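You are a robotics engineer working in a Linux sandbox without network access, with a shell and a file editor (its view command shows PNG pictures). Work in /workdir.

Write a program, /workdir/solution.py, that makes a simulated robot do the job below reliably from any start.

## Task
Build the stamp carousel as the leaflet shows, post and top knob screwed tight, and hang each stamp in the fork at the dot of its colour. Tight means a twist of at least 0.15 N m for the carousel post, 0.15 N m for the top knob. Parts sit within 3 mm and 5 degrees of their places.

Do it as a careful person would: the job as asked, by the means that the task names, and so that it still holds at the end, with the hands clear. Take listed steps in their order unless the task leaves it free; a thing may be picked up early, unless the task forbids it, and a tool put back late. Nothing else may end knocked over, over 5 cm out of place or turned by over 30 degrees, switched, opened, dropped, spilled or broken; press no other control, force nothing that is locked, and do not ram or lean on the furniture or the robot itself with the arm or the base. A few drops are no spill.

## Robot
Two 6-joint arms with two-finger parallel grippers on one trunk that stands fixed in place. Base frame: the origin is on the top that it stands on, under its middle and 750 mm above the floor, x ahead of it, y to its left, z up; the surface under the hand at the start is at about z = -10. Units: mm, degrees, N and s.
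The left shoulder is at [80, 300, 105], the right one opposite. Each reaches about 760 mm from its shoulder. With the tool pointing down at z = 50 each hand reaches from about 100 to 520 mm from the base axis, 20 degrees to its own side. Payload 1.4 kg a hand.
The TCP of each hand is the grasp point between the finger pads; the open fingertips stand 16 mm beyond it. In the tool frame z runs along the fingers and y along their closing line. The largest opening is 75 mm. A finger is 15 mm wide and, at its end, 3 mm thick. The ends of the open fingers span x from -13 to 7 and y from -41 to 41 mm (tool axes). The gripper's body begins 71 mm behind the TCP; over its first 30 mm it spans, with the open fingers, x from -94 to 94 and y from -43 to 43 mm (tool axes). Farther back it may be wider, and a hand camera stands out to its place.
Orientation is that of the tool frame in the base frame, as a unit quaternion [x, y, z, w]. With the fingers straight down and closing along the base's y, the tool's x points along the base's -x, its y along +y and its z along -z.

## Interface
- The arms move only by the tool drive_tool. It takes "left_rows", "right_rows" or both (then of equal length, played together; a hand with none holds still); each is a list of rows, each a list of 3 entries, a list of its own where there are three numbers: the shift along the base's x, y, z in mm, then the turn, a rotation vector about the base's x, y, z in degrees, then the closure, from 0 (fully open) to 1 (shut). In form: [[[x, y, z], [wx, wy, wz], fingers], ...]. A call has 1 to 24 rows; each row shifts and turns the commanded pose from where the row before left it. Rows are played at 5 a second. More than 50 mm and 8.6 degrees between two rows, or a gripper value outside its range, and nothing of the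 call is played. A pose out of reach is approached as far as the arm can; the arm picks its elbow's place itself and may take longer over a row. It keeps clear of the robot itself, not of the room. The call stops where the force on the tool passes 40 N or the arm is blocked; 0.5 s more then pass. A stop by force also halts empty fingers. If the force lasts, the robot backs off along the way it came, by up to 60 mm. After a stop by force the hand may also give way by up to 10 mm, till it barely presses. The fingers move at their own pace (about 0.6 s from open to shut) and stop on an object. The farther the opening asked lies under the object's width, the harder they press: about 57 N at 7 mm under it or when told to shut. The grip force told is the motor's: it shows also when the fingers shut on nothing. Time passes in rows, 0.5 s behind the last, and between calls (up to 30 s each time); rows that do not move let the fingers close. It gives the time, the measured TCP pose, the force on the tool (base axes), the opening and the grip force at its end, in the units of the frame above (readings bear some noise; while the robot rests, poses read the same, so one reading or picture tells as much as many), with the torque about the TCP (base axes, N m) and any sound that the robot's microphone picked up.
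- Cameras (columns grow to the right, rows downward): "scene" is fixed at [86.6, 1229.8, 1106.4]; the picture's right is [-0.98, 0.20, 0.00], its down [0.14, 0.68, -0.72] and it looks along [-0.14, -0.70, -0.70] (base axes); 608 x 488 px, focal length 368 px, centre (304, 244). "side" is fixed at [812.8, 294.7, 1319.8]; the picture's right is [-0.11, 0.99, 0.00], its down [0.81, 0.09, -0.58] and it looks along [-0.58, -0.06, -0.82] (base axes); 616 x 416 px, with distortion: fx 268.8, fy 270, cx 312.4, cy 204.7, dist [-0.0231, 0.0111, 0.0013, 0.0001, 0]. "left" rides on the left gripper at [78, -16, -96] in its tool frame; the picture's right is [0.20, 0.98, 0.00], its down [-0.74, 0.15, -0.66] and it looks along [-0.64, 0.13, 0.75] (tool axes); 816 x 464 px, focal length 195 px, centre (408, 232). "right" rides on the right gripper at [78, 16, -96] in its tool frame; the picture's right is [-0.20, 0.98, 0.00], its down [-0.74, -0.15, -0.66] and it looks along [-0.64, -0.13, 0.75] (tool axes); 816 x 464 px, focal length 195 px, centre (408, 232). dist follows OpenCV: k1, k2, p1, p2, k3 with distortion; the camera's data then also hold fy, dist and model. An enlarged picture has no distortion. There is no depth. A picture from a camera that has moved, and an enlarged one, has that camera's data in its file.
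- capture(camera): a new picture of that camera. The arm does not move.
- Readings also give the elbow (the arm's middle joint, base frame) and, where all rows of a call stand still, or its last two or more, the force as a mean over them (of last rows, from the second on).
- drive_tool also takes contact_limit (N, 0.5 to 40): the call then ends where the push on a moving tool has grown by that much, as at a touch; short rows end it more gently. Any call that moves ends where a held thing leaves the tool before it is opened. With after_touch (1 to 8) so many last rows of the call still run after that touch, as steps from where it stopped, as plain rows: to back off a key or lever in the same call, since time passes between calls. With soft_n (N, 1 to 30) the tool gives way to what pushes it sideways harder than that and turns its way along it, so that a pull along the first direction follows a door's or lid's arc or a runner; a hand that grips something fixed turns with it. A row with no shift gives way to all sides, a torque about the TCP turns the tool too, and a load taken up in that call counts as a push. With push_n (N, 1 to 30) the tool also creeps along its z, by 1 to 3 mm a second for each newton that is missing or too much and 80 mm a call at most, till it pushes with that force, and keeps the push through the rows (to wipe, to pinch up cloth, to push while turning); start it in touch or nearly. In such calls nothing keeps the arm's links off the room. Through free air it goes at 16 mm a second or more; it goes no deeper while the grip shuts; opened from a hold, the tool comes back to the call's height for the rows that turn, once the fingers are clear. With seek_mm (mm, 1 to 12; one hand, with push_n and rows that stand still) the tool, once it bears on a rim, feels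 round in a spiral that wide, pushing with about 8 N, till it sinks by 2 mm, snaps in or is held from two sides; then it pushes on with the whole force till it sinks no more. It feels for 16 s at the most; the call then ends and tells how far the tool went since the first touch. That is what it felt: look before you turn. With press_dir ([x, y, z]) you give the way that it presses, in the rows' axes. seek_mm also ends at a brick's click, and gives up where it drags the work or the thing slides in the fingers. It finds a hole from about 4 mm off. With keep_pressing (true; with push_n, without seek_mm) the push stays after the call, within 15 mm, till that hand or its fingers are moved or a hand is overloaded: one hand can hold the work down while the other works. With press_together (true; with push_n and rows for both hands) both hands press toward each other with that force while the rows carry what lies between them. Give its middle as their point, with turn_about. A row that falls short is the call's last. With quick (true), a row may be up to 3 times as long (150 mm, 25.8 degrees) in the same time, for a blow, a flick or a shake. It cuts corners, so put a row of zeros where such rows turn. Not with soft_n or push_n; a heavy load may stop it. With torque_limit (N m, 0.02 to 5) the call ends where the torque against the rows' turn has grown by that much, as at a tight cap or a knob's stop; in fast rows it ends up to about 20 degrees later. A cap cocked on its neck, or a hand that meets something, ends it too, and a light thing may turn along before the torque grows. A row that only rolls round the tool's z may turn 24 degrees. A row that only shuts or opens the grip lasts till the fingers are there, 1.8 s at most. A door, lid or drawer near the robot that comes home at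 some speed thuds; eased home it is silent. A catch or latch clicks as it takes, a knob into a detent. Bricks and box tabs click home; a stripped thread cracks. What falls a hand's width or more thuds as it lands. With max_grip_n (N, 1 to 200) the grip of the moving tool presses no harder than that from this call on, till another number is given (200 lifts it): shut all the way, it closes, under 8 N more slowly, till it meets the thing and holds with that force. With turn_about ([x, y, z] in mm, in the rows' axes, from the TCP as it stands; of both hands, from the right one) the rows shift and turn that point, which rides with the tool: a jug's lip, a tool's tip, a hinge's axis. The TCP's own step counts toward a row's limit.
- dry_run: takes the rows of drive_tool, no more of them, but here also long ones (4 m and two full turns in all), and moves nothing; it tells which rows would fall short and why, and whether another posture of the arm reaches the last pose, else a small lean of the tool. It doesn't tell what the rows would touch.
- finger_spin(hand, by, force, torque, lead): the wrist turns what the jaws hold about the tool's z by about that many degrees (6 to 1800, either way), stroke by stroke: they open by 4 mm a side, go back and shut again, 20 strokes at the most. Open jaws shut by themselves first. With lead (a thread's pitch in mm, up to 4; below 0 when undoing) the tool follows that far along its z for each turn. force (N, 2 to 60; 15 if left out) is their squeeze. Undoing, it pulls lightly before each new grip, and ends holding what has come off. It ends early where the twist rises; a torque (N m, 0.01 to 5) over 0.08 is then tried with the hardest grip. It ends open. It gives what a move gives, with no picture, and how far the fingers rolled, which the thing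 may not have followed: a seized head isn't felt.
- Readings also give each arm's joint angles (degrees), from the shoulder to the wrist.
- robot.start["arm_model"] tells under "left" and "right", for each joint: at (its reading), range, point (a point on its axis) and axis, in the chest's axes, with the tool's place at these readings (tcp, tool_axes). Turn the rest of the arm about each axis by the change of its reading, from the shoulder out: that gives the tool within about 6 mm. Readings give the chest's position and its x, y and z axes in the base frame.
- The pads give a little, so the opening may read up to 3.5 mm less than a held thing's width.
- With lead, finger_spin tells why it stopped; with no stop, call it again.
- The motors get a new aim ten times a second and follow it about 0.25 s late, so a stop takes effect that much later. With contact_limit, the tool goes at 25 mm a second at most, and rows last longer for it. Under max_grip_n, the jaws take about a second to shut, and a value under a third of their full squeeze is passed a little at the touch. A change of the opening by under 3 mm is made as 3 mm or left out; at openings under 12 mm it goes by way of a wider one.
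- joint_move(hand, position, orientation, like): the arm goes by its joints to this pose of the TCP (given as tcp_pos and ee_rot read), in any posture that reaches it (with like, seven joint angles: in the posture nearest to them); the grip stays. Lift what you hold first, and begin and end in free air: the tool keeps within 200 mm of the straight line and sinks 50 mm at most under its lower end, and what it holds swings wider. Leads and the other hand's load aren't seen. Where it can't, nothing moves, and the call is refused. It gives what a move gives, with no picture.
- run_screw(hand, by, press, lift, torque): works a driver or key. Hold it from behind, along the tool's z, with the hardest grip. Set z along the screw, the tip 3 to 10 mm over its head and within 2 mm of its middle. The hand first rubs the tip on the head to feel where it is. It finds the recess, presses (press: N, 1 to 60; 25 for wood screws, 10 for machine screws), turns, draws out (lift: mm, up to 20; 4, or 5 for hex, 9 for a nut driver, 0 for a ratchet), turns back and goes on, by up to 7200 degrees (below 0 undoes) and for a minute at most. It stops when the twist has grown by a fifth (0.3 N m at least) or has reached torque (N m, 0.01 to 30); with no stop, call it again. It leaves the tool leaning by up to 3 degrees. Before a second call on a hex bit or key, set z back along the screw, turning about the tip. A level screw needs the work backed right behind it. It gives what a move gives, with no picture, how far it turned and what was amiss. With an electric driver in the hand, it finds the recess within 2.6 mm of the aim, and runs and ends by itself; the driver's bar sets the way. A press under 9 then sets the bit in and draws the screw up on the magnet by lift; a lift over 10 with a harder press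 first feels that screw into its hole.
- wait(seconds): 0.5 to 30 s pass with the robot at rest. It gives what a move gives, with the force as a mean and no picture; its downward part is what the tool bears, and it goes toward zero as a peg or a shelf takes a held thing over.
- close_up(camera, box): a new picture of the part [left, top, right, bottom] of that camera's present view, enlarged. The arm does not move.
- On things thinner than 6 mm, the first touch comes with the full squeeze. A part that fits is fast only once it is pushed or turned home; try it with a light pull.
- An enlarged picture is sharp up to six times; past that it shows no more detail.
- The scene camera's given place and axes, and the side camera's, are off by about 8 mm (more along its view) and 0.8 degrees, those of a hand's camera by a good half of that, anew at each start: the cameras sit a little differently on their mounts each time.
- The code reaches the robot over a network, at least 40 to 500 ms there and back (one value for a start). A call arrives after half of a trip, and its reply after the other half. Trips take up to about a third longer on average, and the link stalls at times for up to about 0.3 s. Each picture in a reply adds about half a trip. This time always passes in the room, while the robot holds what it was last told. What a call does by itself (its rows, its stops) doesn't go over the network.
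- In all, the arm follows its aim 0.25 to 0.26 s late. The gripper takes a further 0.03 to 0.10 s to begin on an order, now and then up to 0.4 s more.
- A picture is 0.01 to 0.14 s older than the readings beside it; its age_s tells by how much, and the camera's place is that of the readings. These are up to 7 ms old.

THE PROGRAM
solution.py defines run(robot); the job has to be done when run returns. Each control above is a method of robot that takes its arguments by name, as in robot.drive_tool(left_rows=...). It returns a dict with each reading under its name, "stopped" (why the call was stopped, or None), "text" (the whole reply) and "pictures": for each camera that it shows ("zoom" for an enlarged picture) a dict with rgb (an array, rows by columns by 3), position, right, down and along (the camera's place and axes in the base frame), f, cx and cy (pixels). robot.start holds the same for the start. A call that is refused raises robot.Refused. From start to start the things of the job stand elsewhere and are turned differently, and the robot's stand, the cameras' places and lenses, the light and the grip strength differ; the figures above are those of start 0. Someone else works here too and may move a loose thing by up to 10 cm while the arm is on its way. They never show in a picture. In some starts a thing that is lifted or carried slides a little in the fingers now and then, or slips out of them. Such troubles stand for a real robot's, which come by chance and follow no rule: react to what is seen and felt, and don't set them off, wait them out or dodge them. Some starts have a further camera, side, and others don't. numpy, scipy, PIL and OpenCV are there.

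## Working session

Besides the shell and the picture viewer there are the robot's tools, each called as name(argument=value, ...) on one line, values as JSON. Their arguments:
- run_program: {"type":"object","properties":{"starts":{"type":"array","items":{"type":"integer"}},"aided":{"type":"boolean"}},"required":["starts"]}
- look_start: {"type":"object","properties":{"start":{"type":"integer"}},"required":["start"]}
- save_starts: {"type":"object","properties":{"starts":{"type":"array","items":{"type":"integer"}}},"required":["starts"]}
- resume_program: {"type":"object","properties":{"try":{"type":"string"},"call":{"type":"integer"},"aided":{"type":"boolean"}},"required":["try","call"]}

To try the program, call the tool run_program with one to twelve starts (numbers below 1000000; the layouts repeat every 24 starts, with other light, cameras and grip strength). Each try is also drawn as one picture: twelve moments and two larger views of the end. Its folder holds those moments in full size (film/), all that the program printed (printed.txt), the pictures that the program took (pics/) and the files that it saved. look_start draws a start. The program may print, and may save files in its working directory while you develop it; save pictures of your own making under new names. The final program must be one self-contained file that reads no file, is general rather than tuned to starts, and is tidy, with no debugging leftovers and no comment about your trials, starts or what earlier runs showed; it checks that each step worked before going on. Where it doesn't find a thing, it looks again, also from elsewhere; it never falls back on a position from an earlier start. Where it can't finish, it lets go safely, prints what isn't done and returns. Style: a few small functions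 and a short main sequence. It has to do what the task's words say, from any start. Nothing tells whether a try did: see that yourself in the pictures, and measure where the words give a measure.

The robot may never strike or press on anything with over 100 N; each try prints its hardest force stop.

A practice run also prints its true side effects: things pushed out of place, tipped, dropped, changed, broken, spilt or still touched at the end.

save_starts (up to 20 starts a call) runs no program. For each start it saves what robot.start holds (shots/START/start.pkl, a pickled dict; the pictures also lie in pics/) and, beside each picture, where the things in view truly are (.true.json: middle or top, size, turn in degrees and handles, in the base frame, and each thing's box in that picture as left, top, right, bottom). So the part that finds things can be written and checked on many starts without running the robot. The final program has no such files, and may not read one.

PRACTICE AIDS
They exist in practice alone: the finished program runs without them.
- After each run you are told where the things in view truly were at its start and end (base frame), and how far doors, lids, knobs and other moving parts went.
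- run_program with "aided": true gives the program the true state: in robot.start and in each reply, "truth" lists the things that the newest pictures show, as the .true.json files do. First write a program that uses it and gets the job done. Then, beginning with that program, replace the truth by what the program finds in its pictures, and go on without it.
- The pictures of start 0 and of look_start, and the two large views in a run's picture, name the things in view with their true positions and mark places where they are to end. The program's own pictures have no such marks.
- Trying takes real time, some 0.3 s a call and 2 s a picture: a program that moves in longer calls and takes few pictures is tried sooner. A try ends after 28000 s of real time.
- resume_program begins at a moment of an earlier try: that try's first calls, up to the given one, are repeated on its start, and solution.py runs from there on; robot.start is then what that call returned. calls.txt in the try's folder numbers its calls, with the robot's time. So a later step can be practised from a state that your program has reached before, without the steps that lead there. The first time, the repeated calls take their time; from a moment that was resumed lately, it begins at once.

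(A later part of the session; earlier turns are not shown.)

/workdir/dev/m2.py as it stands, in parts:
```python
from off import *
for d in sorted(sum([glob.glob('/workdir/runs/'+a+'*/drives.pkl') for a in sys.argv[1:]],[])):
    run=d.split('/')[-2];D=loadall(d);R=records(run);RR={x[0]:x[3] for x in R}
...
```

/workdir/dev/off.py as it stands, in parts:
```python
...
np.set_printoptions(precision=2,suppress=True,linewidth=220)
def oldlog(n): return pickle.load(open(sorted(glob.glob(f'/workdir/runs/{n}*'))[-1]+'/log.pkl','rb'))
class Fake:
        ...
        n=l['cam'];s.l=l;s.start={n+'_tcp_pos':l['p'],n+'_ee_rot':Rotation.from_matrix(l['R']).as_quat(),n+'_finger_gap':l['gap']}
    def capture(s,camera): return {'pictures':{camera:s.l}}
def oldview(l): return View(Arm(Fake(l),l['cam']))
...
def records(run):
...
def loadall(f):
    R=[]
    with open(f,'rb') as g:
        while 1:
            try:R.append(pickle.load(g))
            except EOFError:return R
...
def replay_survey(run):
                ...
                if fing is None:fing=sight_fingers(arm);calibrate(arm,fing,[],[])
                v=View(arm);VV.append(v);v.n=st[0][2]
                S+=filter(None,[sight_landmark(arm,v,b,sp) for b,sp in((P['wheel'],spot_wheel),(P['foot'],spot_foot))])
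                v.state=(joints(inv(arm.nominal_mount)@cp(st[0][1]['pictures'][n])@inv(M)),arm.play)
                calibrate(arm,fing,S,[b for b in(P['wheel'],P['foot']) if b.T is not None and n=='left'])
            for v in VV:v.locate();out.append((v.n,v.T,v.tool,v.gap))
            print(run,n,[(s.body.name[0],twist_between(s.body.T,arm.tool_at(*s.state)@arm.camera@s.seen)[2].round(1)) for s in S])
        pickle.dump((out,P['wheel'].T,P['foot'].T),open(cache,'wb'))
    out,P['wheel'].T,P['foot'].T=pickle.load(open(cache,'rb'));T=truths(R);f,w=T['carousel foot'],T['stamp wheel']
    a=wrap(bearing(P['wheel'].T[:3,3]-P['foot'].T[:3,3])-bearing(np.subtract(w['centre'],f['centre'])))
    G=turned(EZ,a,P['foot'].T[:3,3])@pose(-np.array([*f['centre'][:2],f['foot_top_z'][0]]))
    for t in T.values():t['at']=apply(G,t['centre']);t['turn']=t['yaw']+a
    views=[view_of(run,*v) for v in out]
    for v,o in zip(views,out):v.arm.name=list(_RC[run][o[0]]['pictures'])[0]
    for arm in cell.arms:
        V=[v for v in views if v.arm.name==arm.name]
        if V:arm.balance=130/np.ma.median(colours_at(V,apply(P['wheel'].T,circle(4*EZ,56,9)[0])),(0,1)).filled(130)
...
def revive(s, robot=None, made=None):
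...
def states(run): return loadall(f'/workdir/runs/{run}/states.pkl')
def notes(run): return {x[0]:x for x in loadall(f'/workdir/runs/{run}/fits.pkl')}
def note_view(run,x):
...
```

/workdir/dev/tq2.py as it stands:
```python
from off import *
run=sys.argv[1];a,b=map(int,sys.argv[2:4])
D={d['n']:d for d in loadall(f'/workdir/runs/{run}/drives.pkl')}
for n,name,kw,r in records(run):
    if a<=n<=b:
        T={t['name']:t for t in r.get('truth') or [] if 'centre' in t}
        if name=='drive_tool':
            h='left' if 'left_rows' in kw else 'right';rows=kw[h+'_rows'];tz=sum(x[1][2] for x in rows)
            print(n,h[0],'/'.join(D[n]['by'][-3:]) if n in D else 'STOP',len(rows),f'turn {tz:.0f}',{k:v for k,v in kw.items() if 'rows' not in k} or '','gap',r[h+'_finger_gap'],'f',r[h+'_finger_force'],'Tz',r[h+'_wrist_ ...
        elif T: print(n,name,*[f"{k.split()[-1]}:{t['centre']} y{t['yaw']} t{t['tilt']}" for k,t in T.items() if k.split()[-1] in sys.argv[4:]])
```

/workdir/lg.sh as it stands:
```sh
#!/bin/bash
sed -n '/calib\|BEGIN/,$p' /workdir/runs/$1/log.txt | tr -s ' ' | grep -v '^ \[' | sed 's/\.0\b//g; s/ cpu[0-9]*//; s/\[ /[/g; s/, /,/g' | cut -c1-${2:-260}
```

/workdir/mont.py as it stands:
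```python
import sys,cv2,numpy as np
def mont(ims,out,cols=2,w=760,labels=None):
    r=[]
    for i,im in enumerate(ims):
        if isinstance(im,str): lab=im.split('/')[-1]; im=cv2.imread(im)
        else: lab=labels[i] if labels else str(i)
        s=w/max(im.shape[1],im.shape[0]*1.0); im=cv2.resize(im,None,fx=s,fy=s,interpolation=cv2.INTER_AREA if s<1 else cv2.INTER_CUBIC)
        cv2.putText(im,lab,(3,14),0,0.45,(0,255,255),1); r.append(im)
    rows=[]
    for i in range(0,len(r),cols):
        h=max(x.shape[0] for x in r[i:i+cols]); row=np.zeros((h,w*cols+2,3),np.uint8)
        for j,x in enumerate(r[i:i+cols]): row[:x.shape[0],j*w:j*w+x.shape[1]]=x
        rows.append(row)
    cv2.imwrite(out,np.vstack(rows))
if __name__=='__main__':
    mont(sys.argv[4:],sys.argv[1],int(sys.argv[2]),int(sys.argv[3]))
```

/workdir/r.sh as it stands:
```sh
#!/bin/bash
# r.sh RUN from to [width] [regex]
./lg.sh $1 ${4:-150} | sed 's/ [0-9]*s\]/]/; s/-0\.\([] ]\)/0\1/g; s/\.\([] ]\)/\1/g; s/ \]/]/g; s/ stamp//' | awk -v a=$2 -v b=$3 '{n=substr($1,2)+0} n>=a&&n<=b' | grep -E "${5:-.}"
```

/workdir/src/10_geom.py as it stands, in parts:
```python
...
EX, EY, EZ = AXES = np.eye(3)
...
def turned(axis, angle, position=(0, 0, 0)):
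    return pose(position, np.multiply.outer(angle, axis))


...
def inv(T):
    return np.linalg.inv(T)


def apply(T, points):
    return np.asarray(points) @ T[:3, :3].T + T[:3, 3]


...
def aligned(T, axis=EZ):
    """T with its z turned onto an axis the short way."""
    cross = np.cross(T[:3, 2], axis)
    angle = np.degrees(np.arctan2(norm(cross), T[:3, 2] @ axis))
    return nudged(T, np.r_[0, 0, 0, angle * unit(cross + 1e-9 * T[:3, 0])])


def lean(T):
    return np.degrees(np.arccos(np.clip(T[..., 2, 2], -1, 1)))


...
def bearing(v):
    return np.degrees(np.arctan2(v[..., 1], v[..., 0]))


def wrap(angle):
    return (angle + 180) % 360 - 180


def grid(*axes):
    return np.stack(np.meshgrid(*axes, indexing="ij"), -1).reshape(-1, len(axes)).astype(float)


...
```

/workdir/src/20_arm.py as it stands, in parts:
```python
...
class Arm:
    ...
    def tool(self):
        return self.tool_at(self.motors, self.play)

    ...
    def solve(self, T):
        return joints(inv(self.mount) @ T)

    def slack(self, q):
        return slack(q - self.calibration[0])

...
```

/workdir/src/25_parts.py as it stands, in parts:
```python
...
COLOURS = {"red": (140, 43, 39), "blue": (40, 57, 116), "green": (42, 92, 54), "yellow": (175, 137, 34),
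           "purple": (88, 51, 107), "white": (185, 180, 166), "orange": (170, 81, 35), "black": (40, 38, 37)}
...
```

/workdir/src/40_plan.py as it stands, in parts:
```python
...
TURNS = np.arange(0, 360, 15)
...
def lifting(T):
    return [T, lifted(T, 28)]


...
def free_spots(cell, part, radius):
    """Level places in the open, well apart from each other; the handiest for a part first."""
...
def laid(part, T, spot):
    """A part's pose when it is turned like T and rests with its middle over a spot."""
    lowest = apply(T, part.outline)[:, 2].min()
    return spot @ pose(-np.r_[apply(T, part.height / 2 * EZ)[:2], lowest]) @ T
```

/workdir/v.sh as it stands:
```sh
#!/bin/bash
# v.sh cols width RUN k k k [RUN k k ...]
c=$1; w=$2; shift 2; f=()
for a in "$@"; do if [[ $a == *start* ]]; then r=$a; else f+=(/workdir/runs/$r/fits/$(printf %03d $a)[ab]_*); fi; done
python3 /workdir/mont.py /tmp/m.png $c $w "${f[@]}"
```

```bash
cd /workdir/dev && python3 tq2.py 031_start2 735 900 knob post foot | grep -v "grip \|rock\|screw/through/follow [0-9]* turn [0-9]" | cut -c1-170; python3 tq2.py 031_start20 488 500 wheel stamp | cut -c1-330
```

```text
735 r line/through/follow 8 turn -1  gap 46.4 f 0.1 Tz 0.09 F [ -3. -11.   0.] z 36.2
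738 r line/through/follow 9 turn 0  gap 28.5 f 36.7 Tz -0.04 F [-2. -2. -5.] z 60.2
739 close_up foot:[408.0, -111.0, 6.0] y75.0 t0 post:[408.0, -111.0, 59.0] y135.0 t0 knob:[165.0, 252.0, 29.0] y65.0 t0
740 r fetch/travel/follow 24 turn -122  gap 28.5 f 36.9 Tz 0.14 F [5. 6. 2.] z 158.8
741 close_up foot:[408.0, -111.0, 6.0] y75.0 t0 post:[408.0, -111.0, 59.0] y135.0 t0 knob:[411.0, -107.0, 142.0] y-55.0 t1
744 close_up foot:[408.0, -111.0, 6.0] y75.0 t0 post:[408.0, -111.0, 59.0] y135.0 t0 knob:[409.0, -109.0, 139.0] y-56.0 t1
745 close_up foot:[408.0, -111.0, 6.0] y75.0 t0 post:[408.0, -111.0, 59.0] y135.0 t0 knob:[409.0, -109.0, 139.0] y-56.0 t1
746 r line/through/follow 6 turn 1  gap 28.5 f 37.0 Tz -0.14 F [4. 6. 3.] z 143.6
748 close_up foot:[408.0, -111.0, 6.0] y75.0 t0 post:[408.0, -111.0, 59.0] y135.0 t0 knob:[409.0, -112.0, 127.0] y-56.0 t1
767 r line/through/follow 9 turn -0  gap 42.6 f 0.1 Tz 0.11 F [ 2. -1. -5.] z 155.7
768 r reach_for/travel/follow 21 turn 101  gap 46.5 f 0.1 Tz -0.11 F [1. 1. 3.] z 154.7
769 close_up foot:[408.0, -111.0, 6.0] y75.0 t0 post:[408.0, -111.0, 59.0] y135.0 t0 knob:[408.0, -111.0, 119.0] y-57.0 t0
771 r line/through/follow 8 turn -0  gap 46.5 f 0.0 Tz 0.09 F [ 6. -2.  2.] z 135.0
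774 r screw/through/follow 22 turn -136  gap 28.9 f 10.5 Tz 0.1 F [-4. -9.  0.] z 128.9
779 r screw/through/follow 22 turn -135  gap 28.9 f 10.3 Tz 0.11 F [-5. -8.  0.] z 128.7
784 r screw/through/follow 22 turn -135  gap 28.9 f 10.3 Tz 0.06 F [-5. -9. -1.] z 127.3
789 r screw/through/follow 22 turn -135  gap 28.9 f 10.2 Tz 0.08 F [-5. -8.  0.] z 126.1
794 r screw/through/follow 22 turn -135  gap 28.9 f 11.1 Tz 0.08 F [-4. -8.  0.] z 126.5
799 r screw/through/follow 22 turn -135  gap 29.1 f 11.5 Tz 0.11 F [ -3. -10.  -0.] z 126.0
804 r screw/through/follow 22 turn -135  gap 28.9 f 10.4 Tz 0.11 F [-4. -8.  1.] z 125.4
809 r screw/through/follow 22 turn -135  gap 29.1 f 5.6 Tz 0.07 F [-5. -9.  0.] z 125.6
814 r screw/through/follow 22 turn -135  gap 28.9 f 11.3 Tz 0.09 F [-6. -8.  0.] z 125.4
819 r screw/through/follow 22 turn -135  gap 29.1 f 10.9 Tz 0.06 F [-4. -9.  0.] z 124.4
824 r screw/through/follow 22 turn -135  gap 28.9 f 10.4 Tz 0.09 F [-4. -8.  0.] z 123.5
829 r screw/through/follow 17 turn -99  gap 28.9 f 10.7 Tz 0.18 F [-3. -7.  1.] z 128.2
831 r tighten/through/follow 12 turn -2  gap 28.9 f 52.8 Tz 0.07 F [-1. -4.  6.] z 125.4
832 r screw/tighten/follow 10 turn -1  gap 28.9 f 53.0 Tz 0.03 F [ 0. -1. -1.] z 127.8
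837 r screw/through/follow 17 turn -99  gap 28.9 f 11.3 Tz 0.16 F [-4. -6.  0.] z 125.4
839 r tighten/through/follow 12 turn -2  gap 28.9 f 52.8 Tz 0.13 F [-3. -6.  6.] z 122.8
840 r screw/tighten/follow 9 turn -1  gap 28.9 f 52.7 Tz -0.12 F [0. 0. 1.] z 125.3
845 r screw/through/follow 17 turn -99  gap 29.1 f 5.7 Tz 0.18 F [-4. -7.  0.] z 126.9
847 r tighten/through/follow 12 turn -2  gap 28.9 f 52.6 Tz 0.06 F [-3. -5.  6.] z 124.4
848 r screw/tighten/follow 10 turn -1  gap 28.9 f 53.1 Tz -0.06 F [1. 1. 1.] z 126.9
853 r screw/through/follow 17 turn -99  gap 29.1 f 10.2 Tz 0.2 F [-4. -6. -0.] z 127.1
855 r tighten/through/follow 11 turn -2  gap 28.9 f 53.0 Tz 0.13 F [-4. -7.  6.] z 124.2
856 r screw/tighten/follow 10 turn -0  gap 28.9 f 52.7 Tz -0.06 F [1. 2. 3.] z 126.7
861 r screw/through/follow 17 turn -99  gap 29.1 f 5.6 Tz 0.17 F [-5. -7.  0.] z 127.7
863 r tighten/through/follow 12 turn -2  gap 28.7 f 54.2 Tz 0.27 F [-3. -4.  6.] z 125.0
864 r tighten/through/follow 8 turn -4  gap 28.7 f 51.4 Tz 0.04 F [-2. -6.  6.] z 124.7
865 r screw/tighten/follow 9 turn -1  gap 28.7 f 53.1 Tz -0.06 F [2. 2. 1.] z 127.0
870 r screw/through/follow 17 turn -99  gap 29.1 f 11.8 Tz 0.18 F [-4. -7.  1.] z 128.7
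872 r tighten/through/follow 13 turn -2  gap 28.9 f 52.3 Tz 0.08 F [-2. -4.  7.] z 125.8
873 r screw/tighten/follow 10 turn -1  gap 28.9 f 53.1 Tz -0.04 F [2. 2. 2.] z 128.3
878 r screw/through/follow 17 turn -99  gap 28.9 f 12.0 Tz 0.18 F [-4. -7.  0.] z 128.2
880 r tighten/through/follow 12 turn -2  gap 28.7 f 52.4 Tz 0.13 F [-4. -5.  7.] z 125.5
881 r screw/tighten/follow 10 turn -1  gap 28.7 f 52.1 Tz -0.03 F [-1. -1.  0.] z 127.8
886 r screw/through/follow 17 turn -99  gap 29.1 f 11.8 Tz 0.2 F [-4. -7. -0.] z 128.3
888 r tighten/through/follow 12 turn -2  gap 28.9 f 53.1 Tz 0.34 F [-3. -6.  6.] z 125.7
889 r tighten/through/follow 8 turn -4  gap 28.9 f 52.8 Tz 0.15 F [-3. -5.  6.] z 125.3
890 r screw/tighten/follow 9 turn -1  gap 28.9 f 52.2 Tz -0.03 F [-0. -2.  1.] z 127.7
892 r line/through/follow 9 turn -1  gap 42.0 f 0.1 Tz 0.1 F [ 2. -1. -5.] z 148.6
893 close_up foot:[408.0, -111.0, 6.0] y75.0 t0 post:[408.0, -111.0, 59.0] y135.0 t0 knob:[408.0, -111.0, 113.0] y-38.0 t0
894 close_up foot:[408.0, -111.0, 6.0] y75.0 t0 post:[408.0, -111.0, 59.0] y135.0 t0 knob:[408.0, -111.0, 113.0] y-38.0 t0
895 r reach_for/travel/follow 23 turn 114  gap 39.0 f 0.1 Tz -0.1 F [5. 3. 2.] z 90.5
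896 close_up foot:[408.0, -111.0, 6.0] y75.0 t0 post:[408.0, -111.0, 59.0] y135.0 t0 knob:[408.0, -111.0, 113.0] y-38.0 t0
898 r line/through/follow 7 turn -0  gap 39.0 f 0.2 Tz 0.03 F [ 0. -3.  4.] z 63.8
488 l hover/settle/rock 24 turn -0 {'quick': True} gap 21.4 f 32.8 Tz 0.05 F [-1. -1. -2.] z 104.2
489 close_up stamp:[280.0, 274.0, 75.0] y-167.0 t3 stamp:[246.0, 213.0, 64.0] y-123.0 t2 stamp:[237.0, 162.0, 63.0] y-77.0 t2 stamp:[268.0, 119.0, 64.0] y-32.0 t2 stamp:[85.0, -45.0, 6.0] y-21.0 t88 stamp:[298.0, 24.0, 31.0] y-172.0 t22 stamp:[-46.0, 160.0, 25.0] y-24.0 t0 stamp:[243.0, 335.0, 25.0] y-135.0 t0 wheel:[304.0, 177.
490 close_up stamp:[280.0, 274.0, 75.0] y-167.0 t3 stamp:[246.0, 213.0, 64.0] y-123.0 t2 stamp:[237.0, 162.0, 63.0] y-77.0 t2 stamp:[268.0, 119.0, 64.0] y-32.0 t2 stamp:[85.0, -45.0, 6.0] y-21.0 t88 stamp:[298.0, 24.0, 31.0] y-172.0 t22 stamp:[-46.0, 160.0, 25.0] y-24.0 t0 stamp:[243.0, 335.0, 25.0] y-135.0 t0 wheel:[304.0, 177.
491 l line/through/follow 8 turn 0  gap 21.4 f 32.8 Tz -0.09 F [-5.  4. -5.] z 103.0
492 l hover/settle/rock 24 turn -1 {'quick': True} gap 21.4 f 32.9 Tz -0.01 F [ 2. -0. -0.] z 103.2
493 close_up stamp:[289.0, 244.0, 74.0] y-167.0 t2 stamp:[246.0, 213.0, 64.0] y-122.0 t3 stamp:[237.0, 162.0, 63.0] y-77.0 t3 stamp:[268.0, 119.0, 64.0] y-32.0 t3 stamp:[85.0, -45.0, 6.0] y-21.0 t88 stamp:[298.0, 24.0, 31.0] y-172.0 t22 stamp:[-46.0, 160.0, 25.0] y-24.0 t0 stamp:[243.0, 335.0, 25.0] y-135.0 t0 wheel:[304.0, 177.
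494 l line/through/follow 6 turn 1  gap 21.4 f 32.7 Tz -0.14 F [1. 2. 3.] z 96.1
495 l hover/settle/rock 24 turn -1 {'quick': True} gap 21.4 f 32.6 Tz -0.03 F [-1.  0. -1.] z 95.9
496 close_up stamp:[288.0, 242.0, 67.0] y-167.0 t2 stamp:[246.0, 212.0, 64.0] y-122.0 t3 stamp:[237.0, 161.0, 63.0] y-76.0 t3 stamp:[269.0, 118.0, 64.0] y-31.0 t3 stamp:[85.0, -45.0, 6.0] y-21.0 t88 stamp:[298.0, 24.0, 31.0] y-172.0 t22 stamp:[-46.0, 160.0, 25.0] y-24.0 t0 stamp:[243.0, 335.0, 25.0] y-135.0 t0 wheel:[304.0, 177.
497 l hang/release/grip 3 turn 0 {'max_grip_n': 200} gap 35.5 f 0.0 Tz 0.0 F [-1.  0. -1.] z 96.2
498 l line/through/follow 8 turn 1  gap 35.5 f 0.1 Tz -0.09 F [-0.  2. -4.] z 122.7
499 close_up stamp:[279.0, 239.0, 65.0] y-166.0 t4 stamp:[241.0, 203.0, 63.0] y-115.0 t4 stamp:[241.0, 150.0, 62.0] y-67.0 t4 stamp:[280.0, 113.0, 64.0] y-22.0 t4 stamp:[85.0, -45.0, 6.0] y-21.0 t88 stamp:[298.0, 24.0, 31.0] y-172.0 t22 stamp:[-46.0, 160.0, 25.0] y-24.0 t0 stamp:[243.0, 335.0, 25.0] y-135.0 t0 wheel:[304.0, 177.
500 close_up stamp:[279.0, 239.0, 65.0] y-166.0 t4 stamp:[241.0, 203.0, 63.0] y-115.0 t4 stamp:[241.0, 150.0, 62.0] y-67.0 t4 stamp:[280.0, 113.0, 64.0] y-22.0 t4 stamp:[85.0, -45.0, 6.0] y-21.0 t88 stamp:[298.0, 24.0, 31.0] y-172.0 t22 stamp:[-46.0, 160.0, 25.0] y-24.0 t0 stamp:[243.0, 335.0, 25.0] y-135.0 t0 wheel:[304.0, 177.
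```

```bash
cd /workdir && ./v.sh 2 800 031_start20 127 128 129 130
```

```text
(no output)
```

View /tmp/m.png

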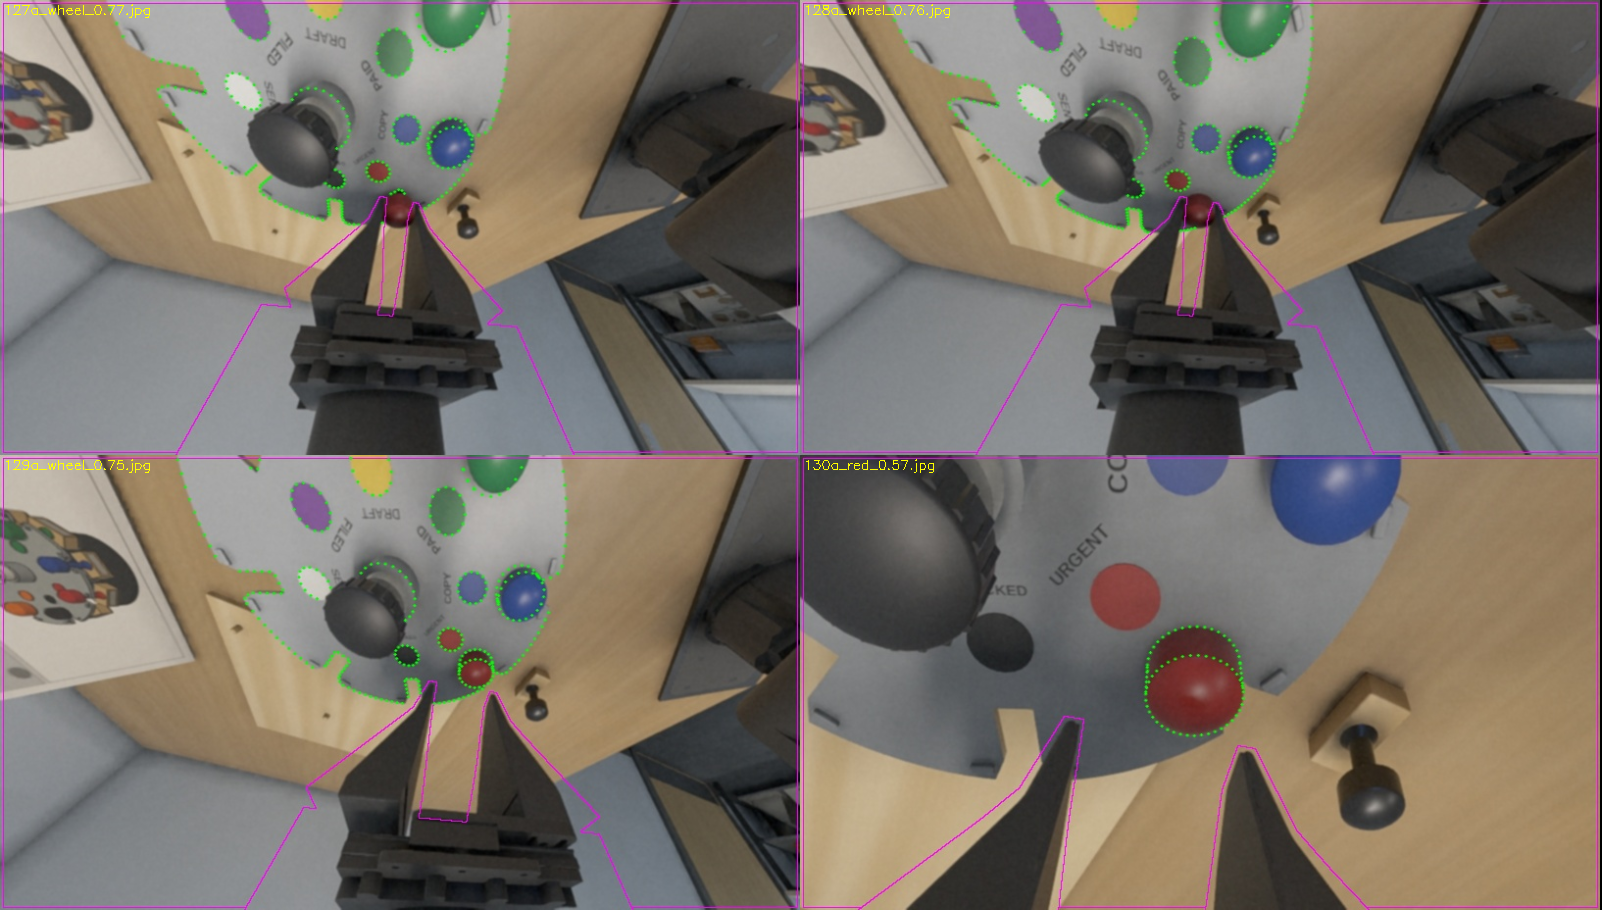

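```bash
cd /workdir/dev && cat > m3.py <<'E'
from off import *
for d in sorted(sum([glob.glob('/workdir/runs/'+a+'*/drives.pkl') for a in sys.argv[1:]],[])):
    run=d.split('/')[-2];D=loadall(d);s='';last=0
    for x in D:
        if x['by'][-2:]==['through','follow'] and x['by'][-3] in('screw','tighten') and (x['gap']<17 or 25<x['gap']<29.6):
            if x['n']>last+30: s+='\n'+run[4:]+(' post' if x['gap']<17 else ' knob')
            last=x['n'];s+=f" {100*x['T'][2]:.0f}" if x['by'][-3]=='tighten' else f" ({100*x['T'][2]:.0f})"
    print(s,end='')
E
python3 m3.py 031; cat > h3.py <<'E'
from off import *
for run in sorted(sum([[p.split('/')[-2] for p in glob.glob('/workdir/runs/'+a+'*/drives.pkl')] for a in sys.argv[1:]],[])):
  R=records(run);D=loadall(f'/workdir/runs/{run}/drives.pkl');TT={n:{t['name']:t for t in r.get('truth') or [] if 'centre' in t} for n,name,kw,r in R if r['pictures']};s=run
  for a,b in zip(D,D[1:]):
    if b['by'][-3:]==['hang','release','grip']:
        c=a['load'].split()[0];o=[]
        for rng in (range(b['n'],0,-1),range(b['n'],b['n']+30)):
            for n in rng:
                T=TT.get(n,{});t=[v for k,v in T.items() if k.startswith(c+' ')]
                if t and 'stamp wheel' in T: o.append((T['stamp wheel']['yaw'],wrap(t[0]['yaw']-T['stamp wheel']['yaw']-45*list(COLOURS).index(c))));break
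        if len(o)==2: s+=f" {c[:3]} w{wrap(o[1][0]-o[0][0]):.0f} {o[0][1]:.0f}>{o[1][1]:.0f} |"
  print(s)
E
echo; python3 h3.py 031 028 025
```

```text
start0 post (10) (10) (7) (10) (15) (11) (11) 13 (14) 28 34 37 37 30 26 28 34 36
start0 knob (14) (15) (13) (14) (16) (15) (15) (14) (14) 12 (11) 15 (8) 16 (18) 30 35 35 38 32 47
start11 post (7) (10) (8) (10) (9) (7) (11) 11 (9) 10 (12) 21 26 27 31 28 25 23 28 30
start11 knob (9) (12) (3) (9) (13) (10) (10) (10) (12) (10) (7) (16) 13 (11) 9 (10) 12 (12) 10 (12) 8 (11) 9 (16) 18 32 33 34 36 34 35 62
start14 post (7) (-7) (9) (-11) (11) (-10) (13) (-11) (6) (-13) (4) (-9) (11) (-10) (15) 12 (14) 14 (21) 26 32 38 40 34 26 24 31 42
start14 knob (10) (17) (8) (9) (11) (13) (11) (10) (12) (8) (10) (11) 12 (17) 11 (11) 15 (14) 13 (13) 14 (19) 16 (30) 35 29 40 46
start15 post (10) (-9) (10) (-6) (12) (-7) (14) (-10) (10) (-10) (10) (-4) (11) 12 (13) 12 (19) 25 30 33 31 22 26 30 33 37
start15 knob (12) (16) (11) (11) (12) (11) (13) (12) (11) (9) (16) 11 (8) 9 (11) 10 (12) 15 (14) 11 (18) 28 30 30 26 33 73
start17 post (10) (10) (-9) (15) (-10) (13) (-9) (12) (-8) (8) (-9) (12) 10 (17) 30 36 40 40 36 32 34 35 37
start17 knob (15) (12) (10) (11) (9) (10) (10) (10) (6) 13 (13) 13 (14) 13 (23) 40 94
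start2 post (12) (-6) (8) (-11) (9) (-11) (11) (-7) (12) (-9) (9) (-8) (10) (-10) (10) 11 (16) 22 21 28 31 31 32 34 38 39
start2 knob (10) (11) (6) (8) (8) (11) (11) (7) (9) (6) (9) (18) 7 (16) 13 (18) 6 (20) 13 (17) 27 4 (18) 8 (18) 13 (20) 34 15
start20 post (14) (14) (-7) (14) (-13) (17) (-6) (15) (-12) (11) (-10) (13) 12 (20) 29 33 35 33 26 37 36 40 40
start20 knob (10) (13) (16) (13) (12) (11) (16) (11) (11) 16 (12) 16 (13) 15 (20) 27 33 36 34 87
start21 post (14) (12) (15) (12) (12) (11) (11) 10 (14) 18 (12) 27 33 30 39 35 41 41 30 29
start21 knob (19) (17) (13) (12) (19) (9) (13) (13) (13) (15) (13) (18) 18 (14) 11 (12) 19 (14) 12 (19) 9 (15) 13 (24) 32 39 40 39 80
start22 post (10) (10) (-10) (13) (7) (8) (-6) (14) (13) (-8) (11) 13 (12) 12 (15) 25 28 29 33 39 33 40 32 27
start22 knob (14) (14) (12) (18) (13) (9) (13) (9) (10) (12) (11) (13) 12 (14) 12 (16) 12 (13) 14 (12) 15 (14) 10 (19) 31 35 34 35 72
start3 post (13) (13) (13) (15) (14) (13) (10) (11) (17) (13) 11 (14) 15 (22) 24 29 32 34 29 27 32 30 33 (16) 27 28 29 32 32 23 26 29 28 (25) 30 28 32 29 36 25 21 29 33
start6 post (10) (-6) (9) (-8) (10) (12) (-6) (8) (-5) (13) (13) (-4) (12) (18) 16 (20) 20 27 32 36 39 41 39 39 50
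start6 knob (11) (16) (10) (14) (17) (12) (13) (16) (16) (15) (13) (14) (9) (18) 18 (13) 17 (12) 11 (16) 14 (17) 17 (17) 17 (26) 23 32 38 36 58
start9 post (10) (-10) (14) (-10) (13) (-10) (12) (-9) (12) (-9) (12) (-8) (13) 11 (12) 11 (17) 25 30 31 35 38 38 33 34 34
start9 knob (16) (16) (14) (13) (13) (16) (12) (12) (8) (14) (17) (14) 16 (13) 13 (19) 14 (13) 16 (18) 16 (16) 16 (24) 32 34 36 40 69
025_start0 yel w9 -4>-4 | gre w0 3>3 | blu w0 2>2 | red w0 -1>-1 | ora w0 0>0 | whi w0 -2>-2 | pur w1 2>0 |
025_start12 yel w9 1>-7 | gre w0 0>0 | blu w0 -2>-2 | red w0 0>0 | bla w0 -22>-22 | ora w0 -2>-2 | whi w0 2>2 | pur w0 -1>-1 |
025_start13 yel w0 3>3 | gre w0 -2>-2 | blu w0 0>0 | red w0 1>1 | bla w0 -2>-2 | ora w-1 -1>0 | whi w0 1>1 | pur w-1 -1>0 |
025_start19 yel w0 0>0 | gre w0 0>0 | blu w0 -1>-2 | red w0 0>0 | bla w0 1>1 | ora w0 1>1 | whi w0 -1>-1 | whi w0 1>1 | pur w0 1>1 |
025_start3
025_start5 yel w0 0>0 | gre w0 6>6 | blu w1 -1>-1 | red w0 -2>-1 | bla w0 -1>-1 | ora w-1 -1>0 | whi w0 -1>-1 | pur w0 -2>-2 |
025_start6 yel w0 0>0 | gre w0 2>2 | blu w0 0>0 | red w0 4>4 | bla w0 3>3 | ora w0 -4>-3 | ora w1 -3>-2 | ora w0 1>1 | whi w2 11>18 | whi w0 68>68 | pur w-1 -1>0 |
025_start8 yel w2 2>5 | gre w0 0>0 | blu w0 -4>-4 | red w0 -12>-12 | bla w0 22>22 | ora w0 -24>-24 | whi w0 2>2 | pur w0 2>2 |
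028_start0 yel w0 1>1 |
028_start1
028_start11
028_start2 yel w0 2>2 |
028_start20 yel w0 1>1 |
028_start3
028_start6
028_start9 yel w0 0>0 |
031_start0 yel w3 0>-1 | gre w0 -4>-4 | blu w0 0>0 | red w-1 0>0 | bla w0 0>0 | ora w0 2>2 | whi w0 0>0 | pur w0 1>1 |
031_start11 yel w0 0>0 | gre w0 0>0 | blu w-8 0>0 | red w0 -2>-3 | bla w-7 0>0 | ora w0 0>0 | whi w0 -1>-1 | pur w0 1>1 |
031_start14 yel w0 -1>-1 | gre w1 0>0 | blu w0 -1>-1 | red w0 -1>-1 | bla w0 -1>-1 | ora w0 -1>-1 | whi w0 0>0 | pur w0 0>0 |
031_start15 yel w0 0>0 | gre w0 0>0 | blu w0 0>0 | red w2 0>1 | bla w-1 -1>0 | ora w0 0>0 | whi w0 0>0 | pur w0 0>0 |
031_start17 yel w0 0>0 | gre w0 -2>-2 | blu w0 0>0 | red w0 0>0 | bla w1 -1>-2 | ora w0 0>-1 | whi w-2 -1>-1 | pur w0 0>0 |
031_start2 yel w0 -1>-1 | gre w0 0>0 | blu w0 0>0 | red w0 0>0 | bla w0 0>0 | ora w0 0>0 | whi w0 -1>-1 | pur w0 0>0 |
031_start20 yel w0 0>0 | gre w1 0>0 | blu w0 -1>-1 | red w10 -1>-10 | bla w0 -1>-1 | ora w0 1>0 | whi w0 0>0 | pur w0 0>0 |
031_start21 yel w0 1>1 | gre w0 1>1 | blu w0 0>0 | red w0 -2>-3 | red w0 -2>-2 | bla w0 -2>-2 | ora w0 -1>-1 | whi w0 0>0 | pur w0 0>0 |
031_start22 yel w0 1>1 | gre w0 2>2 | blu w0 -1>-1 | red w0 0>0 | bla w0 -1>-1 | ora w0 -1>-1 | whi w0 0>0 | pur w0 0>0 |
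031_start3
031_start6 yel w0 0>0 | gre w-6 1>1 | blu w-8 1>4 | red w0 -1>-1 | bla w0 1>1 | ora w0 -2>-2 | whi w0 1>1 | pur w0 -1>-1 |
031_start9 yel w0 2>2 | gre w1 1>0 | blu w0 0>0 | red w0 -1>-1 | bla w0 -3>-3 | ora w0 -1>-1 | whi w0 -1>-1 | pur w0 0>0 |
```

```bash
cd /workdir/dev && cat > h4.py <<'E'
from off import *
out=[]
for run in sorted(sum([[p.split('/')[-2] for p in glob.glob('/workdir/runs/'+a+'*/drives.pkl')] for a in sys.argv[1:]],[])):
  R=records(run);D=loadall(f'/workdir/runs/{run}/drives.pkl');F=loadall(f'/workdir/runs/{run}/fits.pkl');TT={n:{t['name']:t for t in r.get('truth') or [] if 'centre' in t} for n,name,kw,r in R if r['pictures']}
  for a,b,c2 in zip(D,D[1:],D[2:]):
    if b['by'][-3:]==['hang','release','grip']:
        c=a['load'].split()[0];o=[]
        for rng in (range(b['n'],0,-1),range(b['n'],b['n']+30)):
            for n in rng:
                T=TT.get(n,{});t=[v for k,v in T.items() if k.startswith(c+' ')]
                if t and 'stamp wheel' in T: o.append((T['stamp wheel']['yaw'],wrap(t[0]['yaw']-T['stamp wheel']['yaw']-45*list(COLOURS).index(c)),T['stamp wheel']['tilt']));break
        f=[f for f in F if f[2][0][0]<b['n'] and f[1][0][0]=='wheel'][-1];W=f[1][0][1]@turned(EZ,45*list(COLOURS).index(c));tool=inv(W)@f[2][0][2]
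        P=apply(tool,grid((-5.7,5.7),(-13.5,-10.7,10.7,13.5),[16]));back=apply(tool,np.array([(-5.7-5,0,16-5.5)]))[0]
        if len(o)==2: out.append((P[:,2].min()-4,f"{run[2:]} {c[:3]} w{wrap(o[1][0]-o[0][0]):.0f} tip {P[:,2].min()-4:.1f} at {P[P[:,2].argmin(),:2].round()} xdir {bearing(tool[:3,0]):.0f} tilt {180-lean(tool):.0f} t{o[0][2]}>{o[1][2]}",abs(wrap(o[1][0]-o[0][0]))))
out.sort()
for i,(h,s,w) in enumerate(out):
    if i<22 or w>2: print(i,s)
print(len(out),np.percentile([o[0] for o in out],[10,50,90]))
E
python3 h4.py 031 028 025; cd ..; python3 - <<'E'
import cv2,glob
f=glob.glob('/workdir/runs/031_start3/fits/073a*')[0]
E
```

```text
0 5_start0 yel w9 tip 0.5 at [82.  3.] xdir -63 tilt 15 t0>0
1 5_start19 bla w0 tip 0.6 at [56.  7.] xdir -134 tilt 10 t3>3
2 1_start2 bla w0 tip 0.7 at [54. -5.] xdir -89 tilt 7 t3>4
3 5_start5 gre w0 tip 0.7 at [80. -5.] xdir -99 tilt 8 t4>4
4 1_start2 whi w0 tip 0.8 at [55.  8.] xdir -105 tilt 12 t0>0
5 1_start20 gre w1 tip 0.9 at [ 66. -13.] xdir -28 tilt 14 t2>2
6 5_start8 red w0 tip 0.9 at [ 62. -13.] xdir 169 tilt 8 t3>3
7 5_start5 red w0 tip 0.9 at [65. 15.] xdir 29 tilt 7 t3>3
8 5_start6 whi w2 tip 1.0 at [ 64. -12.] xdir 146 tilt 28 t4>3
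9 1_start6 gre w-6 tip 1.0 at [82.  0.] xdir 75 tilt 7 t0>1
10 1_start17 ora w0 tip 1.1 at [81.  3.] xdir 89 tilt 7 t2>1
11 5_start12 gre w0 tip 1.1 at [ 64. -13.] xdir -30 tilt 13 t2>2
12 1_start20 red w10 tip 1.2 at [74. 12.] xdir 134 tilt 7 t3>4
13 5_start5 blu w1 tip 1.2 at [67. 15.] xdir 29 tilt 7 t4>3
14 1_start17 bla w1 tip 1.2 at [53. -2.] xdir 117 tilt 17 t3>3
15 1_start11 blu w-8 tip 1.2 at [82. -3.] xdir 60 tilt 7 t2>2
16 1_start0 whi w0 tip 1.2 at [55. -4.] xdir -91 tilt 7 t1>0
17 5_start13 red w0 tip 1.2 at [68. 14.] xdir 14 tilt 15 t4>4
18 5_start19 ora w0 tip 1.2 at [54. -5.] xdir -89 tilt 8 t3>2
19 1_start2 red w0 tip 1.3 at [55. -7.] xdir 106 tilt 26 t3>4
20 1_start21 gre w0 tip 1.4 at [ 65. -14.] xdir -28 tilt 15 t0>2
21 5_start8 blu w0 tip 1.5 at [55.  4.] xdir 87 tilt 8 t2>2
25 1_start11 bla w-7 tip 1.6 at [59. 11.] xdir 59 tilt 7 t3>3
27 5_start12 yel w9 tip 1.7 at [ 63. -12.] xdir -44 tilt 15 t0>0
39 1_start6 blu w-8 tip 2.0 at [80. -7.] xdir 45 tilt 15 t1>3
42 1_start0 yel w3 tip 2.1 at [58. -8.] xdir -61 tilt 15 t0>0
152 [1.19 2.75 4.48]
```

```bash
cd /workdir && ./r.sh 031_start0 495 531 150 '#'; echo; for r in 025_start12 025_start8 025_start5; do ./r.sh $r 0 2000 150 'measure_load (black|red|orange|green)' | awk '{print $2,$4,$5,$(NF-1)}' | tr '\n' ';'; echo; done; echo; cat runs/031_*/log.txt | grep -E "measure_load [a-z]+ stamp" | sed -E 's/.* y(-?[0-9]+) t.*/\1/' | sed 's/-0/0/' | sort -n | uniq -c | tr '\n' ' '
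```

```text
[498] #118 measure_load green 0.57 at [164 -79.5 39.8] lean 87.2 moved [0.5 0 2.3 1.4 -1.3 -0.3] err [4 0 2] y-0 t88
[501] #119 measure_load green 0.54 at [441.9 127.7 34] lean 87.9 moved [0.2 -1.1 -1.1 -0.1 -0.2 0.2] err [0 -6 -2] y1 t89
[508] #120 refit green 0.65 at [441.5 124.7 7.3] lean 85.9 moved [-1.3 -1.1 -3 2.4 -0.8 -0.3] err [1 -7 -2] y0 t88
[510] #121 refit green 0.66 at [440.8 125.1 8] lean 86.6 moved [-0.8 0.3 0.7 -0.4 1 0.6] err [0 -6 -1] y1 t88
[516] #122 measure_load green 0.70 at [438 125.3 39.3] lean 88.1 moved [0 -0.6 2.9 -1.1 0.8 0.3] err [-1 -6 1] y-1 t88
[520] #123 refit_stack wheel 0.83 at [288.9 227.2 81.5] lean 0.2 moved [-0.9 -1.1 -0.5 -0.3 0.2 0.3] err [2 -2 2] y0 t0
[521] #124 measure_load green 0.71 at [197.5 185 50.4] lean 1 moved [1.4 -0.7 -0.2 -0.8 -0.9 3.3] err [2 -2 -2] y4 t1
[524] #125 refit_stack wheel 0.87 at [289.2 227 81.1] lean 0.3 moved [0.3 -0.2 -0.4 -0.2 0 -0.5] err [2 -3 1] y-0 t0
[527] #126 refit_stack wheel 0.86 at [289.4 226.9 80.8] lean 0.3 moved [0.2 -0.1 -0.3 0 0.1 -0.5] err [1 -3 1] y0 t0
[530] #127 refit_stack wheel 0.84 at [289.7 226.4 81.4] lean 1.7 moved [0.3 -0.5 0.6 1.3 -1.5 -0.3] err [2 -3 2] y-0 t2
[531] #128 check_seat green 0.80 at [228.4 199.9 37.9] lean 1.7 moved [0 0 0 0 0 0] err [1 -3 -1] y0 t2

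#120 green 0.64 y0;#122 green 0.67 y-0;#124 green 0.54 y-3;#126 green 0.58 y-1;#128 green 0.61 y-0;#146 red 0.65 y0;#148 red 0.62 y0;#150 red 0.56 y-1;#152 red 0.47 y-1;#157 black 0.63 y-1;#159 black 0.66 y-1;#161 black 0.61 y5;#163 black 0.37 y17;#165 black 0.46 y24;#167 black 0.61 y25;#172 orange 0.65 y-0;#174 orange 0.74 y0;#176 orange 0.75 y1;#178 orange 0.79 y2;
#111 green 0.67 y0;#113 green 0.59 y1;#115 green 0.70 y-0;#117 green 0.58 y0;#119 green 0.56 y-0;#135 red 0.65 y-1;#137 red 0.63 y-1;#139 red 0.68 y-1;#141 red 0.68 y11;#143 red 0.73 y11;#148 black 0.64 y-1;#150 black 0.67 y-1;#152 black 0.61 y-6;#154 black 0.41 y-17;#156 black 0.54 y-22;#158 black 0.60 y-22;#168 orange 0.60 y-0;#170 orange 0.59 y2;#172 orange 0.65 y3;#174 orange 0.65 y16;#176 orange 0.71 y23;#178 orange 0.63 y23;
#76 black 0.57 y0;#77 black 0.62 y-1;#136 green 0.68 y-0;#138 green 0.62 y-0;#140 green 0.63 y1;#142 green 0.63 y-6;#144 green 0.44 y-7;#146 green 0.65 y-7;#162 red 0.57 y1;#164 red 0.72 y-0;#166 red 0.66 y-0;#168 red 0.57 y-0;#170 red 0.62 y1;#175 black 0.69 y-0;#177 black 0.66 y-1;#179 black 0.56 y0;#181 black 0.47 y1;#186 orange 0.70 y0;#188 orange 0.64 y-1;#190 orange 0.70 y-0;#192 orange 0.69 y-0;#194 orange 0.72 y1;

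      2 -2      46 -1     160 0      24 1       6 2       1 3       1 4       1 8 
```

```bash
cd /workdir && grep -E "measure_load [a-z]+ stamp.* y-?[2-9] t" runs/031_*/log.txt | cut -c6-150; ./v.sh 2 700 031_start0 124 $(grep -E "measure_load [a-z]+ stamp.* y-?[38] t" runs/031_*/log.txt | sed -E 's/runs.(031_start[0-9]+).*#([0-9]+) .*/\1 \2/') 031_start20 126
```

```text
031_start0/log.txt:[521 1553s cpu81] #124 measure_load green stamp 0.71 at [197.5 185.   50.4] lean 1.0 moved [ 1.4 -0.7 -0.2 -0.8 -0.9  3.3] err
031_start0/log.txt:[669 1956s cpu103] #180 measure_load purple stamp 0.55 at [115.4  52.8  34.4] lean 1.5 moved [ 0.7 -0.8  0.7 -1.3 -0.5  0.4] e
031_start11/log.txt:[497 1476s cpu83] #107 measure_load yellow stamp 0.53 at [314.3  33.1  50.3] lean 0.5 moved [ 1.5  0.7 -0.2  0.2 -0.8  1.1] e
031_start14/log.txt:[651 1852s cpu86] #143 measure_load blue stamp 0.58 at [269.  144.1  50.5] lean 1.3 moved [ 0.5  0.   0.2 -0.2 -0.7  1.8] err
031_start15/log.txt:[809 2224s cpu154] #214 measure_load purple stamp 0.64 at [216.7  34.9  38.1] lean 2.1 moved [ 0.4 -0.4 -0.2  0.  -0.4  1.9] 
031_start20/log.txt:[726 2100s cpu128] #191 measure_load purple stamp 0.51 at [204.7  38.9  40.4] lean 86.3 moved [ 6.3 -1.4 -1.6 -0.9  0.4  0.4]
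031_start20/log.txt:[729 2109s cpu128] #192 measure_load purple stamp 0.56 at [225.9   8.5  38.1] lean 1.6 moved [ 1.1  0.2  4.  -0.5 -1.7  6.3] 
031_start21/log.txt:[602 1827s cpu79] #132 measure_load red stamp 0.49 at [356.5 242.6  47. ] lean 4.8 moved [ 0.1 -4.  -0.7 -3.5 -0.4  0.3] err 
031_start22/log.txt:[225 618s cpu62] #64 measure_load black stamp 0.53 at [344.7  65.6  25.5] lean 1.1 moved [ 0.6 -0.3  1.6 -0.6 -0.3 -1.3] err 
031_start6/log.txt:[662 2007s cpu106] #159 measure_load orange stamp 0.37 at [466.5  43.4  56.6] lean 6.3 moved [ 1.1  0.1  0.5 -0.3 -2.5  2. ] e
031_start9/log.txt:[473 1452s cpu75] #102 measure_load yellow stamp 0.49 at [227.1  93.2  32.7] lean 1.1 moved [-0.  -1.7 -0.8 -0.1 -0.3  1.1] er
```

View /tmp/m.png

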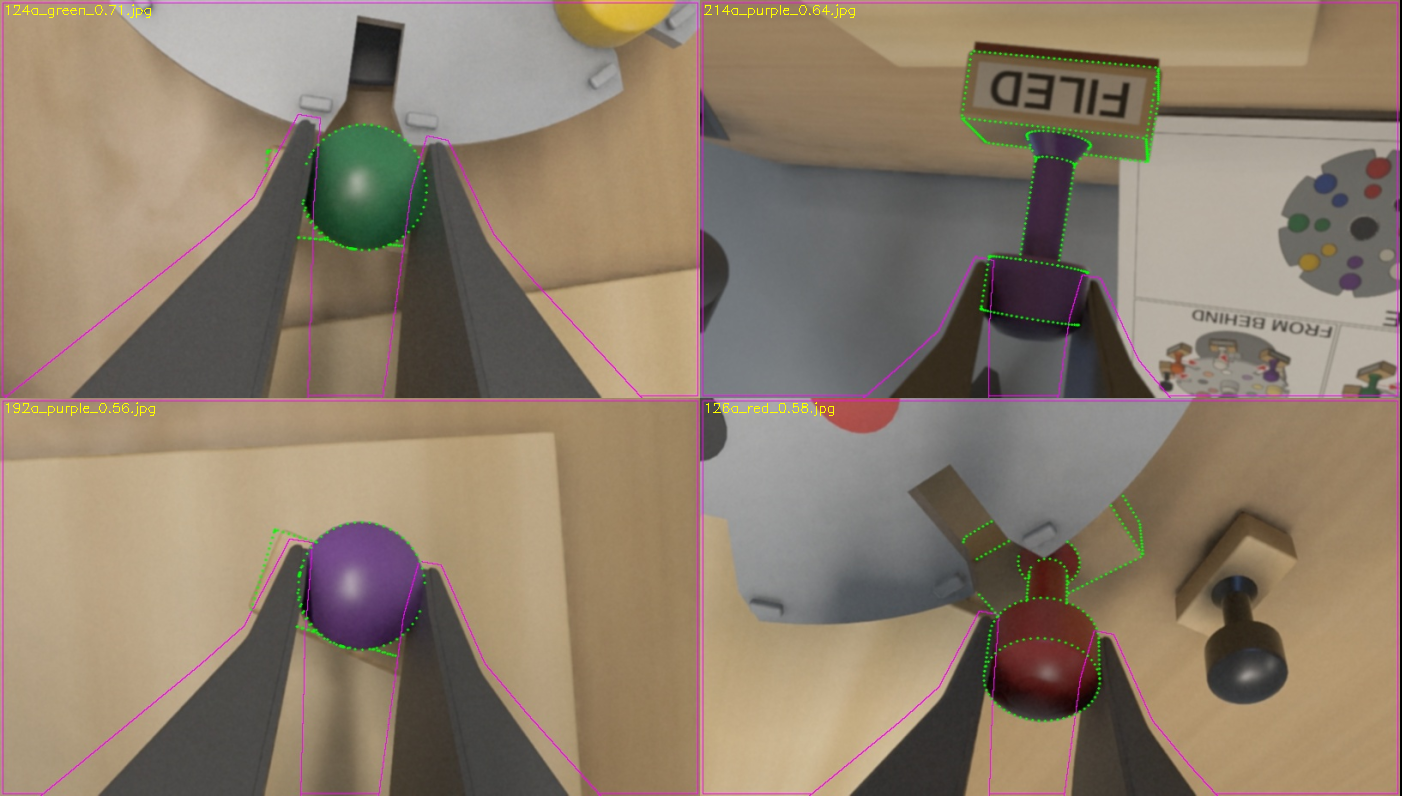

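```bash
cd /workdir && cp -r src src_bak31
cat > dev/t1.py <<'E'
from off import *
s=[s for s in states('031_start3') if s[1][0]=='recover'][2]
cell=revive(s[2],None);arm=cell.arms[0];part=arm.load
print(part.name,part.T.round(1),lean(arm.tool),[b.T[:3,3].round() for b in cell.boards],[b.bounds[1] for b in cell.boards])
for spot in islice(free_spots(cell,part,part.radius),20):
    poses = laid(part, aligned(part.T), spot @ turned(EZ, TURNS))
    q = arm.solve(np.array(lifting(poses)) @ inv(part.in_hand))
    print(spot[:3,3],arm.slack(q).min(0).max())
E
cd dev; grep -n "def " off.py; python3 t1.py
```

```text
6:def oldlog(n): return pickle.load(open(sorted(glob.glob(f'/workdir/runs/{n}*'))[-1]+'/log.pkl','rb'))
8:    def __init__(s,l):
10:    def capture(s,camera): return {'pictures':{camera:s.l}}
11:def oldview(l): return View(Arm(Fake(l),l['cam']))
12:def draw(v,bodies=(),others=(),mask=True,im=None,col=(0,255,0)):
18:def records(run):
29:def withrgb(r): return dict(r,pictures={k:dict(p,rgb=cv2.imread(p['file'])[:,:,::-1].copy()) for k,p in r['pictures'].items()})
30:def tp(r,n):return pose(r[n+'_tcp_pos'],Rotation.from_quat(r[n+'_ee_rot']).as_rotvec(degrees=True))
31:def cp(p):return pose(p['position'],Rotation.from_matrix(np.array([p['right'],p['down'],p['along']]).T).as_rotvec(degrees=True))
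32:def truths(R):
40:    def __init__(s,R): s.start=withrgb(R[0][3])
41:    def capture(s,camera): return withrgb(s.now[0][1])
42:    def close_up(s,camera,box): return withrgb(min([x for x in s.now if 'box' in x[0]],key=lambda x:abs(np.array(x[0]['box'])-box).sum())[1]) if len(s.now)>1 else {'pictures':{'zoom':s.capture(camera)['pictures'][camera]}}
43:def refine_shape(make,p0,sigma,items,reaches=(2,1.5,1,.7,.5,.5,.4)):
62:def loadall(f):
69:    def __init__(s,pic,T,tool,gap):s.robot=s;s.name='x';s.balance=1;s.pic=pic;s.motors=s.play=None;s.gap=gap;s.camera=inv(tool)@T;s.t=tool
70:    def capture(s,camera):return {'pictures':{'x':s.pic}}
71:    def tool_at(s,*a):return s.t
73:def view_of(run,n,T,tool,gap):
76:def fits_of(runs,name,minshare=0):
85:def crop(v,b,im,m=1.25):
88:def replay_survey(run):
120:def zooms(run,name):
128:def revive(s, robot=None, made=None):
140:def states(run): return loadall(f'/workdir/runs/{run}/states.pkl')
141:def notes(run): return {x[0]:x for x in loadall(f'/workdir/runs/{run}/fits.pkl')}
142:def note_view(run,x):
wheel [[ -1.   -0.3  -0.  425.6]
 [  0.3  -1.    0.  146.8]
 [ -0.    0.    1.  146.7]
 [  0.    0.    0.    1. ]] 119.9176630216452 [array([619., 290.,   8.]), array([271., -22.,   9.])] [array([115., 135.,   0.]), array([ 75., 125.,   0.])]
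[315. 335.   0.] 25.17267432902883
[585. 305.   8.] 58.89255670020901
[270. 275.   0.] 20.932927981794514
[360. 380.   0.] 28.477896165414094
[240. 215.   0.] 18.72102763164944
[ 315. -310.    0.] 33.784082335281816
[ 360. -265.    0.] 44.007367751939555
[ 255. -265.    0.] 59.54536218365276
[ 270. -355.    0.] 18.61087409549865
```

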